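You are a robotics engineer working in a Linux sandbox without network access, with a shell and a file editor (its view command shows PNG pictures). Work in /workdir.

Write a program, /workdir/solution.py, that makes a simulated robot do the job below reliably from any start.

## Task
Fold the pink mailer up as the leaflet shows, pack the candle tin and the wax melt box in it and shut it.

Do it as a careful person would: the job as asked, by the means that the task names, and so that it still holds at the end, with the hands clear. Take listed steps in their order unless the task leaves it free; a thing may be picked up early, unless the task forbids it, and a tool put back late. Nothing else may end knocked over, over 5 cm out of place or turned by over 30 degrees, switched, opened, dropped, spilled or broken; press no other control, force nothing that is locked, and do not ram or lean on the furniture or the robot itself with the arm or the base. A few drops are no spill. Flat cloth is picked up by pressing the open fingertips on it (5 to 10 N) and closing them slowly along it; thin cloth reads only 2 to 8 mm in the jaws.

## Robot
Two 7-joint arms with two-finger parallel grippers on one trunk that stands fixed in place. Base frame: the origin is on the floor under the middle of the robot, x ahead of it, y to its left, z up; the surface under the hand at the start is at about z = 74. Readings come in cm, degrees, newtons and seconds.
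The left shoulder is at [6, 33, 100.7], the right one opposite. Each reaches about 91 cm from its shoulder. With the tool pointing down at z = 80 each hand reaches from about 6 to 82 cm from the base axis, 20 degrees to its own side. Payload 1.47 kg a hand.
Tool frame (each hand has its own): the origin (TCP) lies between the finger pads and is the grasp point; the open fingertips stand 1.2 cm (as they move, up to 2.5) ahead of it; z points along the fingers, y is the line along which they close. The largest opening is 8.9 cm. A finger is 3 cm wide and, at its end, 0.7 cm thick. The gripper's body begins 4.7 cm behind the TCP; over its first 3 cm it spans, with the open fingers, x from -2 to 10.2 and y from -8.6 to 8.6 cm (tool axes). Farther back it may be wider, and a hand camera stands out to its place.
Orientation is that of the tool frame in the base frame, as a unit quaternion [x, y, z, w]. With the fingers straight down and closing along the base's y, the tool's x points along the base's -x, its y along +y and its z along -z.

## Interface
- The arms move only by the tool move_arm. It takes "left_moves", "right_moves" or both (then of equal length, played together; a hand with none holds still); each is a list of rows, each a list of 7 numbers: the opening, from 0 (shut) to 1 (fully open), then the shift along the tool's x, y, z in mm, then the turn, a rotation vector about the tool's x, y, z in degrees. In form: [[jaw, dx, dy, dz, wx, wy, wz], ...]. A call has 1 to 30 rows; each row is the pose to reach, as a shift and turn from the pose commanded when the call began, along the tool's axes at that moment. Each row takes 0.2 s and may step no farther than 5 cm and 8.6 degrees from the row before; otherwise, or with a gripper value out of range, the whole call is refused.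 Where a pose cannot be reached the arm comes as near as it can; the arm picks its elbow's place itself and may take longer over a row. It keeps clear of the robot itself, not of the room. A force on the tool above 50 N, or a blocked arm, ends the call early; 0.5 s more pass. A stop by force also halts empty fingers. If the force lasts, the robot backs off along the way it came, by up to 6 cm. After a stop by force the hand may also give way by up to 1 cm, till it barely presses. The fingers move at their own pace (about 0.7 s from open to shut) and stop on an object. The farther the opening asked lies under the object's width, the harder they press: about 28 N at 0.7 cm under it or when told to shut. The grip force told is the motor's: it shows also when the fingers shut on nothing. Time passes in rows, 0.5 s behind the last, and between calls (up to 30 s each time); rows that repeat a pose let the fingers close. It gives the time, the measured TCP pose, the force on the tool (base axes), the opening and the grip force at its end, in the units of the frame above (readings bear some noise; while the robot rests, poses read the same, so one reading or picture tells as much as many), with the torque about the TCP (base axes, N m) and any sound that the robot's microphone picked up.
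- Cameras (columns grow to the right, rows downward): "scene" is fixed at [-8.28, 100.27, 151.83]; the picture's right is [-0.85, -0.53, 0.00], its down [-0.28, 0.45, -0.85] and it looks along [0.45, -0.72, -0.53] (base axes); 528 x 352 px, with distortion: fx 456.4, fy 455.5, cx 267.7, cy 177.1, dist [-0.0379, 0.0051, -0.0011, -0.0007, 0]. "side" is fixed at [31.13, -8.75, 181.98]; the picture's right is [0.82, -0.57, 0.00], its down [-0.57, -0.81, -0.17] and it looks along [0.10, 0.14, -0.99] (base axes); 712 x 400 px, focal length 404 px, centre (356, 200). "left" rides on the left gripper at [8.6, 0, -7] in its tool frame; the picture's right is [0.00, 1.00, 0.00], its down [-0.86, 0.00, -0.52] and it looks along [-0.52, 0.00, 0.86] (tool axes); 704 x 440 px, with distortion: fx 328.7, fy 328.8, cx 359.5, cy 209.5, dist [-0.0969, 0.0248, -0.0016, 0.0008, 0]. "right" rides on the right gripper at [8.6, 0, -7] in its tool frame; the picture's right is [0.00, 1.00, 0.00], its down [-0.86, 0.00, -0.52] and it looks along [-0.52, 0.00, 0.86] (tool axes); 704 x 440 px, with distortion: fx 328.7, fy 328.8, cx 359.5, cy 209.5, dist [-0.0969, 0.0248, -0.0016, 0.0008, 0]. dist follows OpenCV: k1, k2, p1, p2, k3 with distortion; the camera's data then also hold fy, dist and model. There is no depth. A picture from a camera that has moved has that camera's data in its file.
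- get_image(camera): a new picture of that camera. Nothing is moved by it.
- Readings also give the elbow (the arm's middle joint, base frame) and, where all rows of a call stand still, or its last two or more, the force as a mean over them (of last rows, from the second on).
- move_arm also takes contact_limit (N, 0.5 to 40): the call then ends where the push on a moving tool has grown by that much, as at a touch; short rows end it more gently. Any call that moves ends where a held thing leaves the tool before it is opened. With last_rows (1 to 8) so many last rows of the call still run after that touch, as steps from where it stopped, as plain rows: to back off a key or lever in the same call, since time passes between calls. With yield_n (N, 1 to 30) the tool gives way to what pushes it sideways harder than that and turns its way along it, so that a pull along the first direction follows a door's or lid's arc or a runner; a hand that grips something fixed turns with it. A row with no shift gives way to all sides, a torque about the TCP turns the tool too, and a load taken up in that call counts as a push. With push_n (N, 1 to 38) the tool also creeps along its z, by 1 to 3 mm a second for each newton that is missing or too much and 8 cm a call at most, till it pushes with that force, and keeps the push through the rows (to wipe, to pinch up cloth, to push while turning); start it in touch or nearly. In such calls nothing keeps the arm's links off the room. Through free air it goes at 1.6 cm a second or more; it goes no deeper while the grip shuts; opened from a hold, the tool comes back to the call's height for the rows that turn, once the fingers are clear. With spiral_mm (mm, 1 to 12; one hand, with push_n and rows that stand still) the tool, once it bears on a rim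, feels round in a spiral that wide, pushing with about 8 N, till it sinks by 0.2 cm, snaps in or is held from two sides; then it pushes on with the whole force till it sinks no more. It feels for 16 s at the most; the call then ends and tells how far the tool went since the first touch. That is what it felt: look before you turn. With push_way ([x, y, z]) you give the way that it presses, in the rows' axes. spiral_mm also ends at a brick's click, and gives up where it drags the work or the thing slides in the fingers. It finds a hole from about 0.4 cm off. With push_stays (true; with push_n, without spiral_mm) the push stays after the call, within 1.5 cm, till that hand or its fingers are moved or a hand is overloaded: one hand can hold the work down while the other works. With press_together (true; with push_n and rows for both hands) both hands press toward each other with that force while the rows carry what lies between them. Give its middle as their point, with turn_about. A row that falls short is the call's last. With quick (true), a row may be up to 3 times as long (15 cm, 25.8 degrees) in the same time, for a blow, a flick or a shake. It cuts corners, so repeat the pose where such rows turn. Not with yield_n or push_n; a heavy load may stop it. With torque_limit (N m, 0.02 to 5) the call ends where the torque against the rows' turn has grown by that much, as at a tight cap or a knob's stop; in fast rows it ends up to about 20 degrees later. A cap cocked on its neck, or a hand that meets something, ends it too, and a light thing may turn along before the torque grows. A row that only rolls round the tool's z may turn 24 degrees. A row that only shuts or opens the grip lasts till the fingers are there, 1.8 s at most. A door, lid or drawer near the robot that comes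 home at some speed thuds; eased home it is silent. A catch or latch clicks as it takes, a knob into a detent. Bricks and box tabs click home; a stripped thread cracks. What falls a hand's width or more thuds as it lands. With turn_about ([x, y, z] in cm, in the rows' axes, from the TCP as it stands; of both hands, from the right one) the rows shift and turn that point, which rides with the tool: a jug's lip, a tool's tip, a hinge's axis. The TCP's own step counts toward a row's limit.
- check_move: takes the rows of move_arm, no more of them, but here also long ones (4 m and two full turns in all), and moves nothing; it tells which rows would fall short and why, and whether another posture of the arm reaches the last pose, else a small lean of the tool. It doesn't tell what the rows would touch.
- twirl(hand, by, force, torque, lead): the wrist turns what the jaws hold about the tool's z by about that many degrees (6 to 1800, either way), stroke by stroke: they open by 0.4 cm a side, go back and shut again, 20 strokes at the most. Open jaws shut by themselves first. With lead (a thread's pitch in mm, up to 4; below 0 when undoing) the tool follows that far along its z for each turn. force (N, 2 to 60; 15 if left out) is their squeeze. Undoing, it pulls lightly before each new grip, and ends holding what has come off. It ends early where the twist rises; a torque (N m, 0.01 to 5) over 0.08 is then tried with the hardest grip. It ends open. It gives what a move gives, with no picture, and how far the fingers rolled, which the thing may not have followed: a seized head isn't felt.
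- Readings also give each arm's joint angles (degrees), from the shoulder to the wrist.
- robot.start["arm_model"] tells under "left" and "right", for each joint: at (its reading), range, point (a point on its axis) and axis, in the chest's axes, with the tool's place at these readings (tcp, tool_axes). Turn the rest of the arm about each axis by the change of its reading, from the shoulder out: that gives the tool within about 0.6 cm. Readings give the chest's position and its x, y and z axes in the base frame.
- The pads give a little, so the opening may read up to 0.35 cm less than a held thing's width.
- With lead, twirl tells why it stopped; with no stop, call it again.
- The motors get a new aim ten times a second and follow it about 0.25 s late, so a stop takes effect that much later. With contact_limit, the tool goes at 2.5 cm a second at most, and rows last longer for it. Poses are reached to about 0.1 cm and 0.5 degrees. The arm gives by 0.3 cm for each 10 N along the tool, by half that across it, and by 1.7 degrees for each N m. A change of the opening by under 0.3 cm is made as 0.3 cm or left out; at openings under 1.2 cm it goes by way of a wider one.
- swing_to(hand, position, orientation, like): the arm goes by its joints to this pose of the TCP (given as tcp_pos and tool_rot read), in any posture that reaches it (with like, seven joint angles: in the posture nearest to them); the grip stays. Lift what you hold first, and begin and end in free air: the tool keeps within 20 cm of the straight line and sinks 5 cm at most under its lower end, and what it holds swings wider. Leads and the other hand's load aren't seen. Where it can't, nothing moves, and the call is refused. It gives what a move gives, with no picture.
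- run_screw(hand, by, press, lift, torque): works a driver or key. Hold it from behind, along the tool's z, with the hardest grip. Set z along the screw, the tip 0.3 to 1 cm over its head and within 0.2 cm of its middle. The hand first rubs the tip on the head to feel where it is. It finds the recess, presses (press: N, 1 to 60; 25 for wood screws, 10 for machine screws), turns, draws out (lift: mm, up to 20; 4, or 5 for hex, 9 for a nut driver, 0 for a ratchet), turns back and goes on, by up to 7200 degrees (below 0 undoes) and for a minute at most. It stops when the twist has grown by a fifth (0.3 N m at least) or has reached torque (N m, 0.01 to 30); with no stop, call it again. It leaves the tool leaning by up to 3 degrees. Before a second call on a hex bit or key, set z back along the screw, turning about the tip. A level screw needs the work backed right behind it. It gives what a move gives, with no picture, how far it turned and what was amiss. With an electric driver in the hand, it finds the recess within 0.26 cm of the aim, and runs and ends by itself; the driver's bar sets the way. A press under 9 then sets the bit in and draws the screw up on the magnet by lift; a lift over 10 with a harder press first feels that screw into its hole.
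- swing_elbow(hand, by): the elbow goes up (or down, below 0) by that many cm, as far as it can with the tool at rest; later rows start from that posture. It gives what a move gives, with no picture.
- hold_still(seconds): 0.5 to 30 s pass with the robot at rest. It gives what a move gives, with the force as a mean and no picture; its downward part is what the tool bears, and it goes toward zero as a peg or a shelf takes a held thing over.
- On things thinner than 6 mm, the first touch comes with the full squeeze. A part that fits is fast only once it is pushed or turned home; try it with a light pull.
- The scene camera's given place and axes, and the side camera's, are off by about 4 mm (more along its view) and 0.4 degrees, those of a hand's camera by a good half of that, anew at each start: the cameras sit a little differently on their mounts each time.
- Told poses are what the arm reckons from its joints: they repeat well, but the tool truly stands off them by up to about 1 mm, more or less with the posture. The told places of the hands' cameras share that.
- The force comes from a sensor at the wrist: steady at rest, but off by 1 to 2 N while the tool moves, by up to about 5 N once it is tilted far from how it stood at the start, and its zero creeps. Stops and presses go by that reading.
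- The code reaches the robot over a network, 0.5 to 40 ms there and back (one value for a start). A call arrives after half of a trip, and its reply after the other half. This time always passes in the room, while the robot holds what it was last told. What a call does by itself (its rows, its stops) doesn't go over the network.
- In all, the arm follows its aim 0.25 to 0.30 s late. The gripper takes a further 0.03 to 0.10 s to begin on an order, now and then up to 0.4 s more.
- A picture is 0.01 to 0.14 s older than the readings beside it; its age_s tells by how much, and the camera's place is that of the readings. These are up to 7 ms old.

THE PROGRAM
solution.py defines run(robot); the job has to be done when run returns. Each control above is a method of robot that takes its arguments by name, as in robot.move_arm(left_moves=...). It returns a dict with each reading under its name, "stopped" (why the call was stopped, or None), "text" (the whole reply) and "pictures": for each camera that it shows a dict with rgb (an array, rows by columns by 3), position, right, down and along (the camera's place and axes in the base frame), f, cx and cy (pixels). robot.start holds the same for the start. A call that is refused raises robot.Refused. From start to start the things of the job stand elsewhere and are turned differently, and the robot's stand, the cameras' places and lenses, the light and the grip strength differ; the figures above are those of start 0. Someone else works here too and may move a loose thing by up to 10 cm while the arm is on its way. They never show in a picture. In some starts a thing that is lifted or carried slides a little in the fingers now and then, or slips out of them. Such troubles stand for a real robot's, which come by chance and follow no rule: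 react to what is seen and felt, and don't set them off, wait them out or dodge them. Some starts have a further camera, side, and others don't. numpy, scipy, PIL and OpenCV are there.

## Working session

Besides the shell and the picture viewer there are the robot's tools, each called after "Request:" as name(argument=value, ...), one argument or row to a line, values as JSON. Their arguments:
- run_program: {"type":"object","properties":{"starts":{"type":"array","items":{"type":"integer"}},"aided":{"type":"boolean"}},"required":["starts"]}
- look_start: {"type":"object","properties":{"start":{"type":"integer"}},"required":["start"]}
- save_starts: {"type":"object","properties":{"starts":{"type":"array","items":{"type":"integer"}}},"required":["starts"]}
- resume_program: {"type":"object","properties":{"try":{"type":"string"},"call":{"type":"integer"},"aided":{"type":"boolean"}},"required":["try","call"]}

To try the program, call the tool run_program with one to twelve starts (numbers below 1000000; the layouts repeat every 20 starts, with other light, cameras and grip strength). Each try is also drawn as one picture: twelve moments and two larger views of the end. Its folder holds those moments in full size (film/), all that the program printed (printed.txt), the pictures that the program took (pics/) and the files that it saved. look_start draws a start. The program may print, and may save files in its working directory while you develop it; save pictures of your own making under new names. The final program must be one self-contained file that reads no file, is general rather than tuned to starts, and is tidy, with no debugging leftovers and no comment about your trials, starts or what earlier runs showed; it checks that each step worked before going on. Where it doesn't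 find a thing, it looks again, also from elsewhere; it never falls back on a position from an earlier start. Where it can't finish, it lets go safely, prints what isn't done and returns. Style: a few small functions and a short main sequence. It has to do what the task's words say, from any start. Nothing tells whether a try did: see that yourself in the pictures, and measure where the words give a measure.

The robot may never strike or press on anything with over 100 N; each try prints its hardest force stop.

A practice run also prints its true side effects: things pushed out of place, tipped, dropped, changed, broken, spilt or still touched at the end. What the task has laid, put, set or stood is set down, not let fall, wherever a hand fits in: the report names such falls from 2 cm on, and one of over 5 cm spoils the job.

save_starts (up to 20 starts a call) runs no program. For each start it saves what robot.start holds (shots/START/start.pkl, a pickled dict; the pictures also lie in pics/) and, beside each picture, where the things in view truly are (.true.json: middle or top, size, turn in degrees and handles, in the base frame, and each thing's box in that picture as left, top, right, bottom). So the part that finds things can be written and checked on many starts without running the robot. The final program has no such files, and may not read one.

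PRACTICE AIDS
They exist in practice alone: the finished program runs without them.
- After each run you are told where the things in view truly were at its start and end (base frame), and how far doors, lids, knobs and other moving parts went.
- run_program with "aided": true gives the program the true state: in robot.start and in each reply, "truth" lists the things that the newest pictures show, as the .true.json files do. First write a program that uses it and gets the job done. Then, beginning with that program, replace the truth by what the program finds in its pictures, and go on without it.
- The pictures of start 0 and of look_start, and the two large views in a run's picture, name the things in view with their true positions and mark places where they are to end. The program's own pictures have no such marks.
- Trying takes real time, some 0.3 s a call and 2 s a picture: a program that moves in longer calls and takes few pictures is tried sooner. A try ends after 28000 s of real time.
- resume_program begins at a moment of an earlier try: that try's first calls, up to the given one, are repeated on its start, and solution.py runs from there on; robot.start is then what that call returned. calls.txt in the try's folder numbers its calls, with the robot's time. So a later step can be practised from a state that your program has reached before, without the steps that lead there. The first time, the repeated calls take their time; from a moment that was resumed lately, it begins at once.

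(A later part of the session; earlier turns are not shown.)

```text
truly, at the end (base frame, cm): pink mailer middle [41.4, 12.1, 74.1], turned -89.0 degrees; candle tin middle [43.9, 17.3, 75.6], turned -14.0 degrees; pink mailer inside top [41.8, 12.1, 74.3], turned -89.0 degrees; wax melt box middle [40.9, 11.5, 75.3], turned -180.0 degrees; pink mailer left wall top middle [41.3, 21.1, 81.1], turned to 85.9 degrees (shut 90.0, open 0.0); pink mailer right wall top middle [41.5, 3.0, 81.1], turned to 83.8 degrees (shut 90.0, open 0.0); pink mailer left lid wing middle [41.4, 20.2, 78.4], turned to 91.9 degrees (shut 90.0, open 0.0); pink mailer left outer wall middle [41.2, 21.4, 77.6], turned to 89.6 degrees (shut 90.0, open 0.0); pink mailer right lid wing middle [41.6, 4.0, 78.4], turned to 93.3 degrees (shut 90.0, open 0.0); pink mailer right outer wall middle [41.5, 2.7, 77.6], turned to 89.6 degrees (shut 90.0, open 0.0); pink mailer left front ear middle [38.1, 21.0, 77.5], turned to 89.5 degrees (shut 90.0, open 0.0); pink mailer left inner wall middle [41.3, 20.7, 77.7], turned to 93.5 degrees (shut 90.0, open 0.0); pink mailer right front ear middle [38.3, 3.0, 77.5], turned to 89.5 degrees (shut 90.0, open 0.0); pink mailer right inner wall middle [41.5, 3.4, 77.7], turned to 95.6 degrees (shut 90.0, open 0.0); pink mailer left back ear middle [44.3, 21.1, 77.4], turned to 89.5 degrees (shut 90.0, open 0.0); pink mailer right back ear middle [44.5, 3.1, 77.4], turned to 89.5 degrees (shut 90.0, open 0.0)
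truly, parts that move: pink mailer right inner wall turns from 90 (shut) to 0 (open) degrees: 0 at the start, 0 to 124.4 on the way, 95.6 at the end; pink mailer left lid wing turns from 90 (shut) to 0 (open) degrees: 0 at the start, -1.8 to 158.5 on the way, 91.9 at the end; pink mailer right wall top turns from 90 (shut) to 0 (open) degrees: 0 at the start, -0.6 to 86.6 on the way, 83.8 at the end; pink mailer left back ear turns from 90 (shut) to 0 (open) degrees: 0 at the start, -1.3 to 148.3 on the way, 89.5 at the end; pink mailer right back ear turns from 90 (shut) to 0 (open) degrees: 0 at the start, -1.8 to 137.8 on the way, 89.5 at the end; pink mailer right outer wall turns from 90 (shut) to 0 (open) degrees: -0 at the start, -2.4 to 96.3 on the way, 89.6 at the end; pink mailer right lid wing turns from 90 (shut) to 0 (open) degrees: 0 at the start, 0 to 158.5 on the way, 93.3 at the end; pink mailer lid turns from 90 (shut) to 0 (open) degrees: -0 at the start, -2.1 to 90.3 on the way, 90.3 at the end
The mailer is folded, packed and shut.

start 13: the program ran to its end; ended at 890 s after 363 calls; force stops 2, the hardest at 59 N; side effects: none; picture: runs/064_start13/film.png
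truly, at the start (base frame, cm): pink mailer middle [37.6, 18.8, 74.1], turned -74.0 degrees; candle tin middle [58.3, -2.2, 75.3], turned -8.0 degrees; pink mailer inside top [38.0, 18.9, 74.3], turned -74.0 degrees; wax melt box middle [31.1, -21.4, 75.0], turned -34.0 degrees; pink mailer right inner wall middle [43.0, -0.8, 74.1], turned to 0.0 degrees (shut 90.0, open 0.0); pink mailer right wall top middle [42.0, 2.8, 74.1], turned to 0.0 degrees (shut 90.0, open 0.0); pink mailer left back ear middle [43.2, 32.3, 74.1], turned to 0.0 degrees (shut 90.0, open 0.0); pink mailer right outer wall middle [41.0, 6.5, 74.1], turned to -0.0 degrees (shut 90.0, open 0.0); pink mailer back wall middle [46.4, 21.2, 74.1], turned to -0.0 degrees (shut 90.0, open 0.0); pink mailer left lid wing middle [52.1, 34.0, 74.1], turned to 0.0 degrees (shut 90.0, open 0.0); pink mailer left outer wall middle [34.2, 31.1, 74.1], turned to -0.0 degrees (shut 90.0, open 0.0); pink mailer lid middle [55.0, 23.6, 74.1], turned to -0.0 degrees (shut 90.0, open 0.0); pink mailer right front ear middle [32.0, 5.3, 74.1], turned to -0.0 degrees (shut 90.0, open 0.0); pink mailer left wall top middle [33.2, 34.8, 74.1], turned to 0.0 degrees (shut 90.0, open 0.0); pink mailer right back ear middle [49.3, 10.1, 74.1], turned to 0.0 degrees (shut 90.0, open 0.0); pink mailer left inner wall middle [32.2, 38.4, 74.1], turned to 0.0 degrees (shut 90.0, open 0.0)
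truly, at the end (base frame, cm): pink mailer middle [41.0, 12.3, 74.1], turned -90.0 degrees; candle tin middle [43.6, 17.6, 75.6], turned 93.0 degrees; pink mailer inside top [41.4, 12.3, 74.3], turned -90.0 degrees; wax melt box middle [40.5, 11.7, 75.3], turned 0.0 degrees; pink mailer left wall top middle [41.0, 21.3, 81.1], turned to 82.6 degrees (shut 90.0, open 0.0); pink mailer right wall top middle [41.1, 3.3, 81.1], turned to 82.6 degrees (shut 90.0, open 0.0); pink mailer left lid wing middle [41.1, 20.5, 78.4], turned to 90.6 degrees (shut 90.0, open 0.0); pink mailer left outer wall middle [41.0, 21.6, 77.6], turned to 89.6 degrees (shut 90.0, open 0.0); pink mailer right lid wing middle [41.2, 4.2, 78.4], turned to 92.0 degrees (shut 90.0, open 0.0); pink mailer right outer wall middle [41.1, 2.9, 77.6], turned to 89.6 degrees (shut 90.0, open 0.0); pink mailer left front ear middle [37.8, 21.3, 77.5], turned to 89.5 degrees (shut 90.0, open 0.0); pink mailer left inner wall middle [41.0, 20.9, 77.7], turned to 96.7 degrees (shut 90.0, open 0.0); pink mailer right front ear middle [37.9, 3.3, 77.5], turned to 89.5 degrees (shut 90.0, open 0.0); pink mailer right inner wall middle [41.1, 3.7, 77.7], turned to 96.8 degrees (shut 90.0, open 0.0); pink mailer left back ear middle [44.0, 21.3, 77.4], turned to 89.5 degrees (shut 90.0, open 0.0); pink mailer right back ear middle [44.2, 3.3, 77.4], turned to 89.5 degrees (shut 90.0, open 0.0)
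truly, parts that move: pink mailer right inner wall turns from 90 (shut) to 0 (open) degrees: 0 at the start, 0 to 125.3 on the way, 96.8 at the end; pink mailer right wall top turns from 90 (shut) to 0 (open) degrees: 0 at the start, -0.5 to 85.6 on the way, 82.6 at the end; pink mailer left back ear turns from 90 (shut) to 0 (open) degrees: 0 at the start, -1.4 to 150.4 on the way, 89.5 at the end; pink mailer right outer wall turns from 90 (shut) to 0 (open) degrees: -0 at the start, -7.5 to 90.5 on the way, 89.6 at the end; pink mailer back wall turns from 90 (shut) to 0 (open) degrees: -0 at the start, -0 to 135.6 on the way, 89.9 at the end; pink mailer left lid wing turns from 90 (shut) to 0 (open) degrees: 0 at the start, -1.6 to 157.7 on the way, 90.6 at the end; pink mailer left outer wall turns from 90 (shut) to 0 (open) degrees: -0 at the start, -0.1 to 90.4 on the way, 89.6 at the end; pink mailer lid turns from 90 (shut) to 0 (open) degrees: -0 at the start, -1.9 to 90 on the way, 90 at the end
Setback: stopped in row 6 (left hand): the force on the tool passed its limit at 50 N (the readings are from after the stop); the commanded pose is now the measured one
Setback: stopped in row 4 (left hand): the force on the tool passed its limit at 59 N (the readings are from after the stop); the commanded pose is now the measured one
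The mailer is folded, packed and shut.

start 14: the program ran to its end; ended at 862 s after 340 calls; force stops 1, the hardest at 60 N; side effects: none; picture: runs/064_start14/film.png
truly, at the start (base frame, cm): pink mailer middle [41.7, 26.0, 74.1], turned -76.0 degrees; candle tin middle [58.6, -13.1, 75.3], turned -72.0 degrees; pink mailer inside top [42.0, 26.1, 74.3], turned -76.0 degrees; wax melt box middle [48.6, -10.5, 75.0], turned 150.0 degrees; pink mailer left outer wall middle [38.5, 38.4, 74.1], turned to -0.0 degrees (shut 90.0, open 0.0); pink mailer left wall top middle [37.5, 42.0, 74.1], turned to 0.0 degrees (shut 90.0, open 0.0); pink mailer left back ear middle [47.5, 39.4, 74.1], turned to 0.0 degrees (shut 90.0, open 0.0); pink mailer left front ear middle [30.1, 34.9, 74.1], turned to -0.0 degrees (shut 90.0, open 0.0); pink mailer left inner wall middle [36.6, 45.6, 74.1], turned to 0.0 degrees (shut 90.0, open 0.0); pink mailer back wall middle [50.5, 28.2, 74.1], turned to -0.0 degrees (shut 90.0, open 0.0); pink mailer front wall middle [32.9, 23.7, 74.1], turned to 0.0 degrees (shut 90.0, open 0.0); pink mailer right inner wall middle [46.7, 6.3, 74.1], turned to 0.0 degrees (shut 90.0, open 0.0); pink mailer left lid wing middle [56.4, 40.9, 74.1], turned to 0.0 degrees (shut 90.0, open 0.0); pink mailer right wall top middle [45.8, 9.9, 74.1], turned to 0.0 degrees (shut 90.0, open 0.0); pink mailer lid middle [59.1, 30.5, 74.1], turned to -0.0 degrees (shut 90.0, open 0.0); pink mailer right outer wall middle [44.8, 13.6, 74.1], turned to -0.0 degrees (shut 90.0, open 0.0)
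truly, at the end (base frame, cm): pink mailer middle [41.6, 12.0, 74.1], turned -90.0 degrees; candle tin middle [44.2, 17.3, 75.6], turned -14.0 degrees; pink mailer inside top [42.0, 12.0, 74.3], turned -90.0 degrees; wax melt box middle [40.9, 11.4, 75.3], turned 179.0 degrees; pink mailer left wall top middle [41.6, 21.0, 81.0], turned to 93.3 degrees (shut 90.0, open 0.0); pink mailer right wall top middle [41.5, 3.0, 81.1], turned to 86.4 degrees (shut 90.0, open 0.0); pink mailer left lid wing middle [41.7, 20.2, 78.4], turned to 91.1 degrees (shut 90.0, open 0.0); pink mailer right lid wing middle [41.7, 4.0, 78.4], turned to 92.9 degrees (shut 90.0, open 0.0); pink mailer left outer wall middle [41.6, 21.4, 77.6], turned to 89.6 degrees (shut 90.0, open 0.0); pink mailer right outer wall middle [41.5, 2.7, 77.6], turned to 89.6 degrees (shut 90.0, open 0.0); pink mailer left front ear middle [38.4, 21.0, 77.5], turned to 89.5 degrees (shut 90.0, open 0.0); pink mailer right front ear middle [38.4, 3.0, 77.5], turned to 89.5 degrees (shut 90.0, open 0.0); pink mailer right inner wall middle [41.5, 3.4, 77.7], turned to 93.0 degrees (shut 90.0, open 0.0); pink mailer left inner wall middle [41.6, 20.7, 77.6], turned to 86.1 degrees (shut 90.0, open 0.0); pink mailer left back ear middle [44.7, 21.0, 77.4], turned to 89.5 degrees (shut 90.0, open 0.0); pink mailer right back ear middle [44.6, 3.0, 77.4], turned to 89.5 degrees (shut 90.0, open 0.0)
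truly, parts that move: pink mailer left outer wall turns from 90 (shut) to 0 (open) degrees: -0 at the start, -0.1 to 90.4 on the way, 89.6 at the end; pink mailer left wall top turns from 90 (shut) to 0 (open) degrees: 0 at the start, -0.7 to 94.7 on the way, 93.3 at the end; pink mailer left back ear turns from 90 (shut) to 0 (open) degrees: 0 at the start, -1.2 to 149.1 on the way, 89.5 at the end; pink mailer left front ear turns from 90 (shut) to 0 (open) degrees: -0 at the start, -4.1 to 151.8 on the way, 89.5 at the end; pink mailer left inner wall turns from 90 (shut) to 0 (open) degrees: 0 at the start, 0 to 121.5 on the way, 86.1 at the end; pink mailer back wall turns from 90 (shut) to 0 (open) degrees: -0 at the start, -0 to 136.9 on the way, 90.2 at the end; pink mailer front wall turns from 90 (shut) to 0 (open) degrees: 0 at the start, 0 to 136.8 on the way, 89.4 at the end; pink mailer right inner wall turns from 90 (shut) to 0 (open) degrees: 0 at the start, 0 to 124.6 on the way, 93 at the end
Setback: the edge slipped off the pad
Setback: the edge slipped off the pad
Setback: the edge slipped off the pad
Setback: stopped in row 6 (left hand): the force on the tool passed its limit at 60 N (the readings are from after the stop); the commanded pose is now the measured one
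The mailer is folded, packed and shut.

start 16: the program ran to its end; ended at 1013 s after 561 calls; force stops 1, the hardest at 74 N; side effects: none; picture: runs/064_start16/film.png
truly, at the start (base frame, cm): pink mailer middle [33.8, 10.5, 74.1], turned -100.0 degrees; candle tin middle [31.8, -26.0, 75.3], turned 49.0 degrees; pink mailer inside top [34.2, 10.4, 74.3], turned -100.0 degrees; wax melt box middle [43.0, -22.6, 75.0], turned -169.0 degrees; pink mailer left back ear middle [44.7, 20.2, 74.1], turned to 0.0 degrees (shut 90.0, open 0.0); pink mailer back wall middle [42.8, 8.9, 74.1], turned to -0.0 degrees (shut 90.0, open 0.0); pink mailer left outer wall middle [36.1, 23.1, 74.1], turned to -0.0 degrees (shut 90.0, open 0.0); pink mailer left lid wing middle [53.5, 17.8, 74.1], turned to 0.0 degrees (shut 90.0, open 0.0); pink mailer left wall top middle [36.8, 26.8, 74.1], turned to 0.0 degrees (shut 90.0, open 0.0); pink mailer lid middle [51.6, 7.3, 74.1], turned to -0.0 degrees (shut 90.0, open 0.0); pink mailer right inner wall middle [30.2, -9.5, 74.1], turned to 0.0 degrees (shut 90.0, open 0.0); pink mailer left inner wall middle [37.5, 30.5, 74.1], turned to 0.0 degrees (shut 90.0, open 0.0); red pillar candle middle [30.9, -44.0, 77.5], turned 90.0 degrees; pink mailer right wall top middle [30.9, -5.8, 74.1], turned to 0.0 degrees (shut 90.0, open 0.0); pink mailer left front ear middle [27.1, 23.4, 74.1], turned to -0.0 degrees (shut 90.0, open 0.0); pink mailer right back ear middle [40.6, -2.4, 74.1], turned to 0.0 degrees (shut 90.0, open 0.0)
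truly, at the end (base frame, cm): pink mailer middle [40.7, 12.3, 74.1], turned -89.0 degrees; candle tin middle [31.8, -26.0, 75.3], turned 49.0 degrees; pink mailer inside top [41.1, 12.3, 74.3], turned -89.0 degrees; wax melt box middle [58.3, -14.0, 75.0], turned -20.0 degrees; pink mailer right lid wing middle [47.0, 1.7, 86.5], turned to 0.1 degrees (shut 90.0, open 0.0); pink mailer left lid wing middle [46.5, 23.2, 86.5], turned to -1.4 degrees (shut 90.0, open 0.0); pink mailer right wall top middle [41.0, 3.3, 81.1], turned to 85.4 degrees (shut 90.0, open 0.0); pink mailer left wall top middle [40.5, 21.4, 81.0], turned to 93.5 degrees (shut 90.0, open 0.0); pink mailer tuck flap middle [46.9, 12.5, 95.1], turned to 1.0 degrees (shut 90.0, open 0.0); pink mailer right outer wall middle [41.0, 3.0, 77.6], turned to 89.6 degrees (shut 90.0, open 0.0); pink mailer left outer wall middle [40.5, 21.7, 77.6], turned to 89.6 degrees (shut 90.0, open 0.0); pink mailer right inner wall middle [41.0, 3.7, 77.7], turned to 94.0 degrees (shut 90.0, open 0.0); pink mailer right front ear middle [37.9, 3.3, 77.4], turned to 89.5 degrees (shut 90.0, open 0.0); pink mailer left front ear middle [37.4, 21.3, 77.4], turned to 89.5 degrees (shut 90.0, open 0.0); pink mailer left inner wall middle [40.5, 21.0, 77.6], turned to 85.9 degrees (shut 90.0, open 0.0); pink mailer lid middle [46.7, 12.5, 86.5], turned to -1.1 degrees (shut 90.0, open 0.0)
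truly, parts that move: pink mailer left back ear turns from 90 (shut) to 0 (open) degrees: 0 at the start, -1.3 to 146.5 on the way, 89.5 at the end; pink mailer back wall turns from 90 (shut) to 0 (open) degrees: -0 at the start, -0 to 136.4 on the way, 89.1 at the end; pink mailer left outer wall turns from 90 (shut) to 0 (open) degrees: -0 at the start, -0.1 to 90.4 on the way, 89.6 at the end; pink mailer left lid wing turns from 90 (shut) to 0 (open) degrees: 0 at the start, -1.8 to 0.3 on the way, -1.4 at the end; pink mailer left wall top turns from 90 (shut) to 0 (open) degrees: 0 at the start, -0.9 to 94.5 on the way, 93.5 at the end; pink mailer lid turns from 90 (shut) to 0 (open) degrees: -0 at the start, -2 to 7 on the way, -1.1 at the end; pink mailer right inner wall turns from 90 (shut) to 0 (open) degrees: 0 at the start, 0 to 124.6 on the way, 94 at the end; pink mailer left inner wall turns from 90 (shut) to 0 (open) degrees: 0 at the start, 0 to 122.4 on the way, 85.9 at the end
Setback: stopped in row 5 (left hand): the force on the tool passed its limit at 74 N (the readings are from after the stop); the commanded pose is now the measured one
Setback: the candle tin is not where it was seen
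Setback: the candle tin is not where it was seen
Setback: the candle tin is not where it was seen
Setback: the candle tin is not where it was seen
Setback: the candle tin is not where it was seen
Setback: the candle tin is not where it was seen
Setback: the candle tin is not where it was seen
Stopping: a step failed again and again. Not done: packing, the wings and the tuck flap, shutting the lid.

start 17: the program ran to its end; ended at 212 s after 179 calls; force stops 0; side effects: none; picture: runs/064_start17/film.png
truly, at the start (base frame, cm): pink mailer middle [41.7, 15.8, 74.1], turned -60.0 degrees; candle tin middle [46.8, -12.0, 75.3], turned 165.0 degrees; pink mailer inside top [42.1, 16.0, 74.3], turned -60.0 degrees; wax melt box middle [61.0, -11.0, 75.0], turned 42.0 degrees; pink mailer left outer wall middle [35.4, 26.9, 74.1], turned to -0.0 degrees (shut 90.0, open 0.0); pink mailer left back ear middle [43.8, 30.2, 74.1], turned to 0.0 degrees (shut 90.0, open 0.0); pink mailer back wall middle [49.6, 20.3, 74.1], turned to -0.0 degrees (shut 90.0, open 0.0); pink mailer right front ear middle [39.6, 1.3, 74.1], turned to -0.0 degrees (shut 90.0, open 0.0); pink mailer left wall top middle [33.5, 30.2, 74.1], turned to 0.0 degrees (shut 90.0, open 0.0); pink mailer left front ear middle [28.2, 21.4, 74.1], turned to -0.0 degrees (shut 90.0, open 0.0); pink mailer front wall middle [33.8, 11.3, 74.1], turned to 0.0 degrees (shut 90.0, open 0.0); pink mailer left inner wall middle [31.7, 33.4, 74.1], turned to 0.0 degrees (shut 90.0, open 0.0); pink mailer right inner wall middle [51.7, -1.9, 74.1], turned to 0.0 degrees (shut 90.0, open 0.0); pink mailer right wall top middle [49.9, 1.3, 74.1], turned to 0.0 degrees (shut 90.0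, open 0.0); pink mailer left lid wing middle [52.1, 34.0, 74.1], turned to 0.0 degrees (shut 90.0, open 0.0); pink mailer lid middle [57.4, 24.7, 74.1], turned to -0.0 degrees (shut 90.0, open 0.0)
truly, at the end (base frame, cm): pink mailer middle [41.7, 15.8, 74.1], turned -60.0 degrees; candle tin middle [46.8, -12.0, 75.3], turned 165.0 degrees; pink mailer inside top [42.1, 16.0, 74.3], turned -60.0 degrees; wax melt box middle [61.0, -11.0, 75.0], turned 42.0 degrees; pink mailer left inner wall middle [31.7, 33.4, 74.1], turned to 0.0 degrees (shut 90.0, open 0.0); pink mailer left wall top middle [33.5, 30.2, 74.1], turned to 0.0 degrees (shut 90.0, open 0.0); pink mailer right front ear middle [39.6, 1.3, 74.1], turned to -0.0 degrees (shut 90.0, open 0.0); pink mailer left outer wall middle [35.4, 26.9, 74.1], turned to -0.0 degrees (shut 90.0, open 0.0); pink mailer right wall top middle [49.9, 1.3, 74.1], turned to 0.0 degrees (shut 90.0, open 0.0); pink mailer left back ear middle [43.8, 30.2, 74.1], turned to 0.0 degrees (shut 90.0, open 0.0); pink mailer right inner wall middle [51.7, -1.9, 74.1], turned to 0.0 degrees (shut 90.0, open 0.0); pink mailer right outer wall middle [48.0, 4.6, 74.1], turned to -0.0 degrees (shut 90.0, open 0.0); pink mailer left front ear middle [28.2, 21.4, 74.1], turned to -0.0 degrees (shut 90.0, open 0.0); pink mailer left lid wing middle [52.1, 34.0, 74.1], turned to 0.0 degrees (shut 90.0, open 0.0); pink mailer front wall middle [33.8, 11.3, 74.1], turned to 0.0 degrees (shut 90.0, open 0.0); pink mailer right back ear middle [55.2, 10.2, 74.1], turned to 0.0 degrees (shut 90.0, open 0.0)
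truly, parts that move: pink mailer left outer wall turns from 90 (shut) to 0 (open) degrees: -0 at the start, -0 to -0 on the way, -0 at the end; pink mailer left back ear turns from 90 (shut) to 0 (open) degrees: 0 at the start, 0 to 0 on the way, 0 at the end; pink mailer back wall turns from 90 (shut) to 0 (open) degrees: -0 at the start, -0 to -0 on the way, -0 at the end; pink mailer right front ear turns from 90 (shut) to 0 (open) degrees: -0 at the start, -0 to -0 on the way, -0 at the end; pink mailer left wall top turns from 90 (shut) to 0 (open) degrees: 0 at the start, 0 to 0 on the way, 0 at the end; pink mailer left front ear turns from 90 (shut) to 0 (open) degrees: -0 at the start, -0 to -0 on the way, -0 at the end; pink mailer front wall turns from 90 (shut) to 0 (open) degrees: 0 at the start, 0 to 0 on the way, 0 at the end; pink mailer left inner wall turns from 90 (shut) to 0 (open) degrees: 0 at the start, 0 to 0 on the way, 0 at the end
Setback: the candle tin is not where it was seen
Setback: the candle tin is not where it was seen
Setback: the candle tin is not where it was seen
Setback: the candle tin is not where it was seen
Stopping: a step failed again and again. Not done: making room, the front wall, loosening the inner walls, the back wall, the ears, the side walls, packing, the wings and the tuck flap, shutting the lid.

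start 18: the program ran to its end; ended at 993 s after 444 calls; force stops 1, the hardest at 61 N; side effects: none; picture: runs/064_start18/film.png
truly, at the start (base frame, cm): pink mailer middle [34.2, 26.0, 74.1], turned -95.0 degrees; candle tin middle [46.3, 1.1, 75.3], turned -3.0 degrees; pink mailer inside top [34.5, 26.0, 74.3], turned -95.0 degrees; wax melt box middle [31.0, -9.4, 75.0], turned -93.0 degrees; pink mailer right inner wall middle [32.4, 5.8, 74.1], turned to 0.0 degrees (shut 90.0, open 0.0); pink mailer left inner wall middle [35.9, 46.2, 74.1], turned to 0.0 degrees (shut 90.0, open 0.0); pink mailer left wall top middle [35.6, 42.5, 74.1], turned to 0.0 degrees (shut 90.0, open 0.0); pink mailer right back ear middle [42.1, 13.8, 74.1], turned to 0.0 degrees (shut 90.0, open 0.0); pink mailer right lid wing middle [51.2, 13.8, 74.1], turned to 0.0 degrees (shut 90.0, open 0.0); pink mailer right wall top middle [32.7, 9.5, 74.1], turned to 0.0 degrees (shut 90.0, open 0.0); pink mailer left back ear middle [44.1, 36.7, 74.1], turned to 0.0 degrees (shut 90.0, open 0.0); pink mailer left outer wall middle [35.2, 38.8, 74.1], turned to -0.0 degrees (shut 90.0, open 0.0); pink mailer right outer wall middle [33.1, 13.3, 74.1], turned to -0.0 degrees (shut 90.0, open 0.0); pink mailer left lid wing middle [53.0, 35.2, 74.1], turned to 0.0 degrees (shut 90.0, open 0.0); red pillar candle middle [35.9, -29.0, 77.5], turned 90.0 degrees; pink mailer left front ear middle [26.2, 38.2, 74.1], turned to -0.0 degrees (shut 90.0, open 0.0)
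truly, at the end (base frame, cm): pink mailer middle [41.5, 12.4, 74.1], turned -90.0 degrees; candle tin middle [44.2, 17.8, 75.6], turned 94.0 degrees; pink mailer inside top [41.9, 12.4, 74.3], turned -90.0 degrees; wax melt box middle [41.1, 11.8, 75.3], turned 0.0 degrees; pink mailer left wall top middle [41.4, 21.5, 81.0], turned to 92.5 degrees (shut 90.0, open 0.0); pink mailer right wall top middle [41.5, 3.4, 81.1], turned to 86.3 degrees (shut 90.0, open 0.0); pink mailer left lid wing middle [41.5, 20.6, 78.3], turned to 90.3 degrees (shut 90.0, open 0.0); pink mailer left outer wall middle [41.4, 21.8, 77.6], turned to 89.6 degrees (shut 90.0, open 0.0); pink mailer right lid wing middle [41.6, 4.4, 78.3], turned to 94.2 degrees (shut 90.0, open 0.0); pink mailer right outer wall middle [41.5, 3.1, 77.6], turned to 89.6 degrees (shut 90.0, open 0.0); pink mailer left front ear middle [38.2, 21.4, 77.5], turned to 89.5 degrees (shut 90.0, open 0.0); pink mailer right front ear middle [38.4, 3.4, 77.5], turned to 89.5 degrees (shut 90.0, open 0.0); pink mailer right inner wall middle [41.5, 3.8, 77.7], turned to 93.1 degrees (shut 90.0, open 0.0); pink mailer left inner wall middle [41.4, 21.1, 77.6], turned to 86.9 degrees (shut 90.0, open 0.0); pink mailer left back ear middle [44.5, 21.5, 77.4], turned to 89.5 degrees (shut 90.0, open 0.0); pink mailer right back ear middle [44.6, 3.5, 77.4], turned to 89.5 degrees (shut 90.0, open 0.0)
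truly, parts that move: pink mailer right inner wall turns from 90 (shut) to 0 (open) degrees: 0 at the start, 0 to 124.4 on the way, 93.1 at the end; pink mailer left inner wall turns from 90 (shut) to 0 (open) degrees: 0 at the start, 0 to 121.5 on the way, 86.9 at the end; pink mailer left wall top turns from 90 (shut) to 0 (open) degrees: 0 at the start, -1 to 94.2 on the way, 92.5 at the end; pink mailer right back ear turns from 90 (shut) to 0 (open) degrees: 0 at the start, -2 to 140.2 on the way, 89.5 at the end; pink mailer right lid wing turns from 90 (shut) to 0 (open) degrees: 0 at the start, 0 to 159.6 on the way, 94.2 at the end; pink mailer right wall top turns from 90 (shut) to 0 (open) degrees: 0 at the start, -0.5 to 89.1 on the way, 86.3 at the end; pink mailer left back ear turns from 90 (shut) to 0 (open) degrees: 0 at the start, -1.3 to 149 on the way, 89.5 at the end; pink mailer left outer wall turns from 90 (shut) to 0 (open) degrees: -0 at the start, -0.1 to 90.4 on the way, 89.6 at the end
Setback: stopped in row 6 (left hand): the force on the tool passed its limit at 61 N (the readings are from after the stop); the commanded pose is now the measured one
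Setback: the candle tin is not where it was seen
Setback: the candle tin is not where it was seen
The mailer is folded, packed and shut.

start 19: the program ran to its end; ended at 216 s after 179 calls; force stops 0; side effects: none; picture: runs/064_start19/film.png
truly, at the start (base frame, cm): pink mailer middle [42.1, 11.2, 74.1], turned -82.0 degrees; candle tin middle [33.5, -20.5, 75.3], turned -38.0 degrees; pink mailer inside top [42.5, 11.2, 74.3], turned -82.0 degrees; wax melt box middle [53.2, -18.7, 75.0], turned -15.0 degrees; grooved post middle [48.7, -44.0, 80.8], turned -90.0 degrees; lantern roof middle [59.9, -38.0, 76.7], turned -90.0 degrees; grooved post middle [44.2, -44.0, 80.8], turned -90.0 degrees; grooved post middle [39.7, -44.0, 80.8], turned -90.0 degrees; pink mailer left outer wall middle [40.3, 23.8, 74.1], turned to -0.0 degrees (shut 90.0, open 0.0); red pillar candle middle [35.9, -34.0, 77.5], turned 90.0 degrees; pink mailer left wall top middle [39.8, 27.6, 74.1], turned to 0.0 degrees (shut 90.0, open 0.0); pink mailer left back ear middle [49.4, 23.8, 74.1], turned to 0.0 degrees (shut 90.0, open 0.0); pink mailer left front ear middle [31.6, 21.3, 74.1], turned to -0.0 degrees (shut 90.0, open 0.0); pink mailer left inner wall middle [39.2, 31.3, 74.1], turned to 0.0 degrees (shut 90.0, open 0.0); pink mailer back wall middle [51.2, 12.5, 74.1], turned to -0.0 degrees (shut 90.0, open 0.0); post holder middle [41.9, -44.0, 75.2], turned -90.0 degrees
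truly, at the end (base frame, cm): pink mailer middle [42.1, 11.2, 74.1], turned -82.0 degrees; candle tin middle [33.5, -20.5, 75.3], turned -38.0 degrees; pink mailer inside top [42.5, 11.2, 74.3], turned -82.0 degrees; wax melt box middle [53.2, -18.7, 75.0], turned -15.0 degrees; pink mailer left inner wall middle [39.2, 31.3, 74.1], turned to 0.0 degrees (shut 90.0, open 0.0); pink mailer right inner wall middle [45.0, -8.9, 74.1], turned to 0.0 degrees (shut 90.0, open 0.0); pink mailer left wall top middle [39.8, 27.6, 74.1], turned to 0.0 degrees (shut 90.0, open 0.0); pink mailer right wall top middle [44.5, -5.2, 74.1], turned to 0.0 degrees (shut 90.0, open 0.0); pink mailer left outer wall middle [40.3, 23.8, 74.1], turned to -0.0 degrees (shut 90.0, open 0.0); pink mailer right outer wall middle [44.0, -1.5, 74.1], turned to -0.0 degrees (shut 90.0, open 0.0); pink mailer left front ear middle [31.6, 21.3, 74.1], turned to -0.0 degrees (shut 90.0, open 0.0); pink mailer right front ear middle [34.9, -1.5, 74.1], turned to -0.0 degrees (shut 90.0, open 0.0); pink mailer left back ear middle [49.4, 23.8, 74.1], turned to 0.0 degrees (shut 90.0, open 0.0); pink mailer right back ear middle [52.7, 1.1, 74.1], turned to 0.0 degrees (shut 90.0, open 0.0); pink mailer front wall middle [33.2, 9.9, 74.1], turned to 0.0 degrees (shut 90.0, open 0.0); pink mailer left lid wing middle [58.5, 24.4, 74.1], turned to 0.0 degrees (shut 90.0, open 0.0)
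truly, parts that move: pink mailer left outer wall turns from 90 (shut) to 0 (open) degrees: -0 at the start, -0 to -0 on the way, -0 at the end; pink mailer left wall top turns from 90 (shut) to 0 (open) degrees: 0 at the start, 0 to 0 on the way, 0 at the end; pink mailer left back ear turns from 90 (shut) to 0 (open) degrees: 0 at the start, 0 to 0 on the way, 0 at the end; pink mailer left front ear turns from 90 (shut) to 0 (open) degrees: -0 at the start, -0 to -0 on the way, -0 at the end; pink mailer left inner wall turns from 90 (shut) to 0 (open) degrees: 0 at the start, 0 to 0 on the way, 0 at the end; pink mailer back wall turns from 90 (shut) to 0 (open) degrees: -0 at the start, -0 to -0 on the way, -0 at the end; pink mailer right inner wall turns from 90 (shut) to 0 (open) degrees: 0 at the start, 0 to 0 on the way, 0 at the end; pink mailer right wall top turns from 90 (shut) to 0 (open) degrees: 0 at the start, 0 to 0 on the way, 0 at the end
Setback: the candle tin is not where it was seen
Setback: the candle tin is not where it was seen
Setback: the candle tin is not where it was seen
Setback: the candle tin is not where it was seen
Stopping: a step failed again and again. Not done: making room, the front wall, loosening the inner walls, the back wall, the ears, the side walls, packing, the wings and the tuck flap, shutting the lid.
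```

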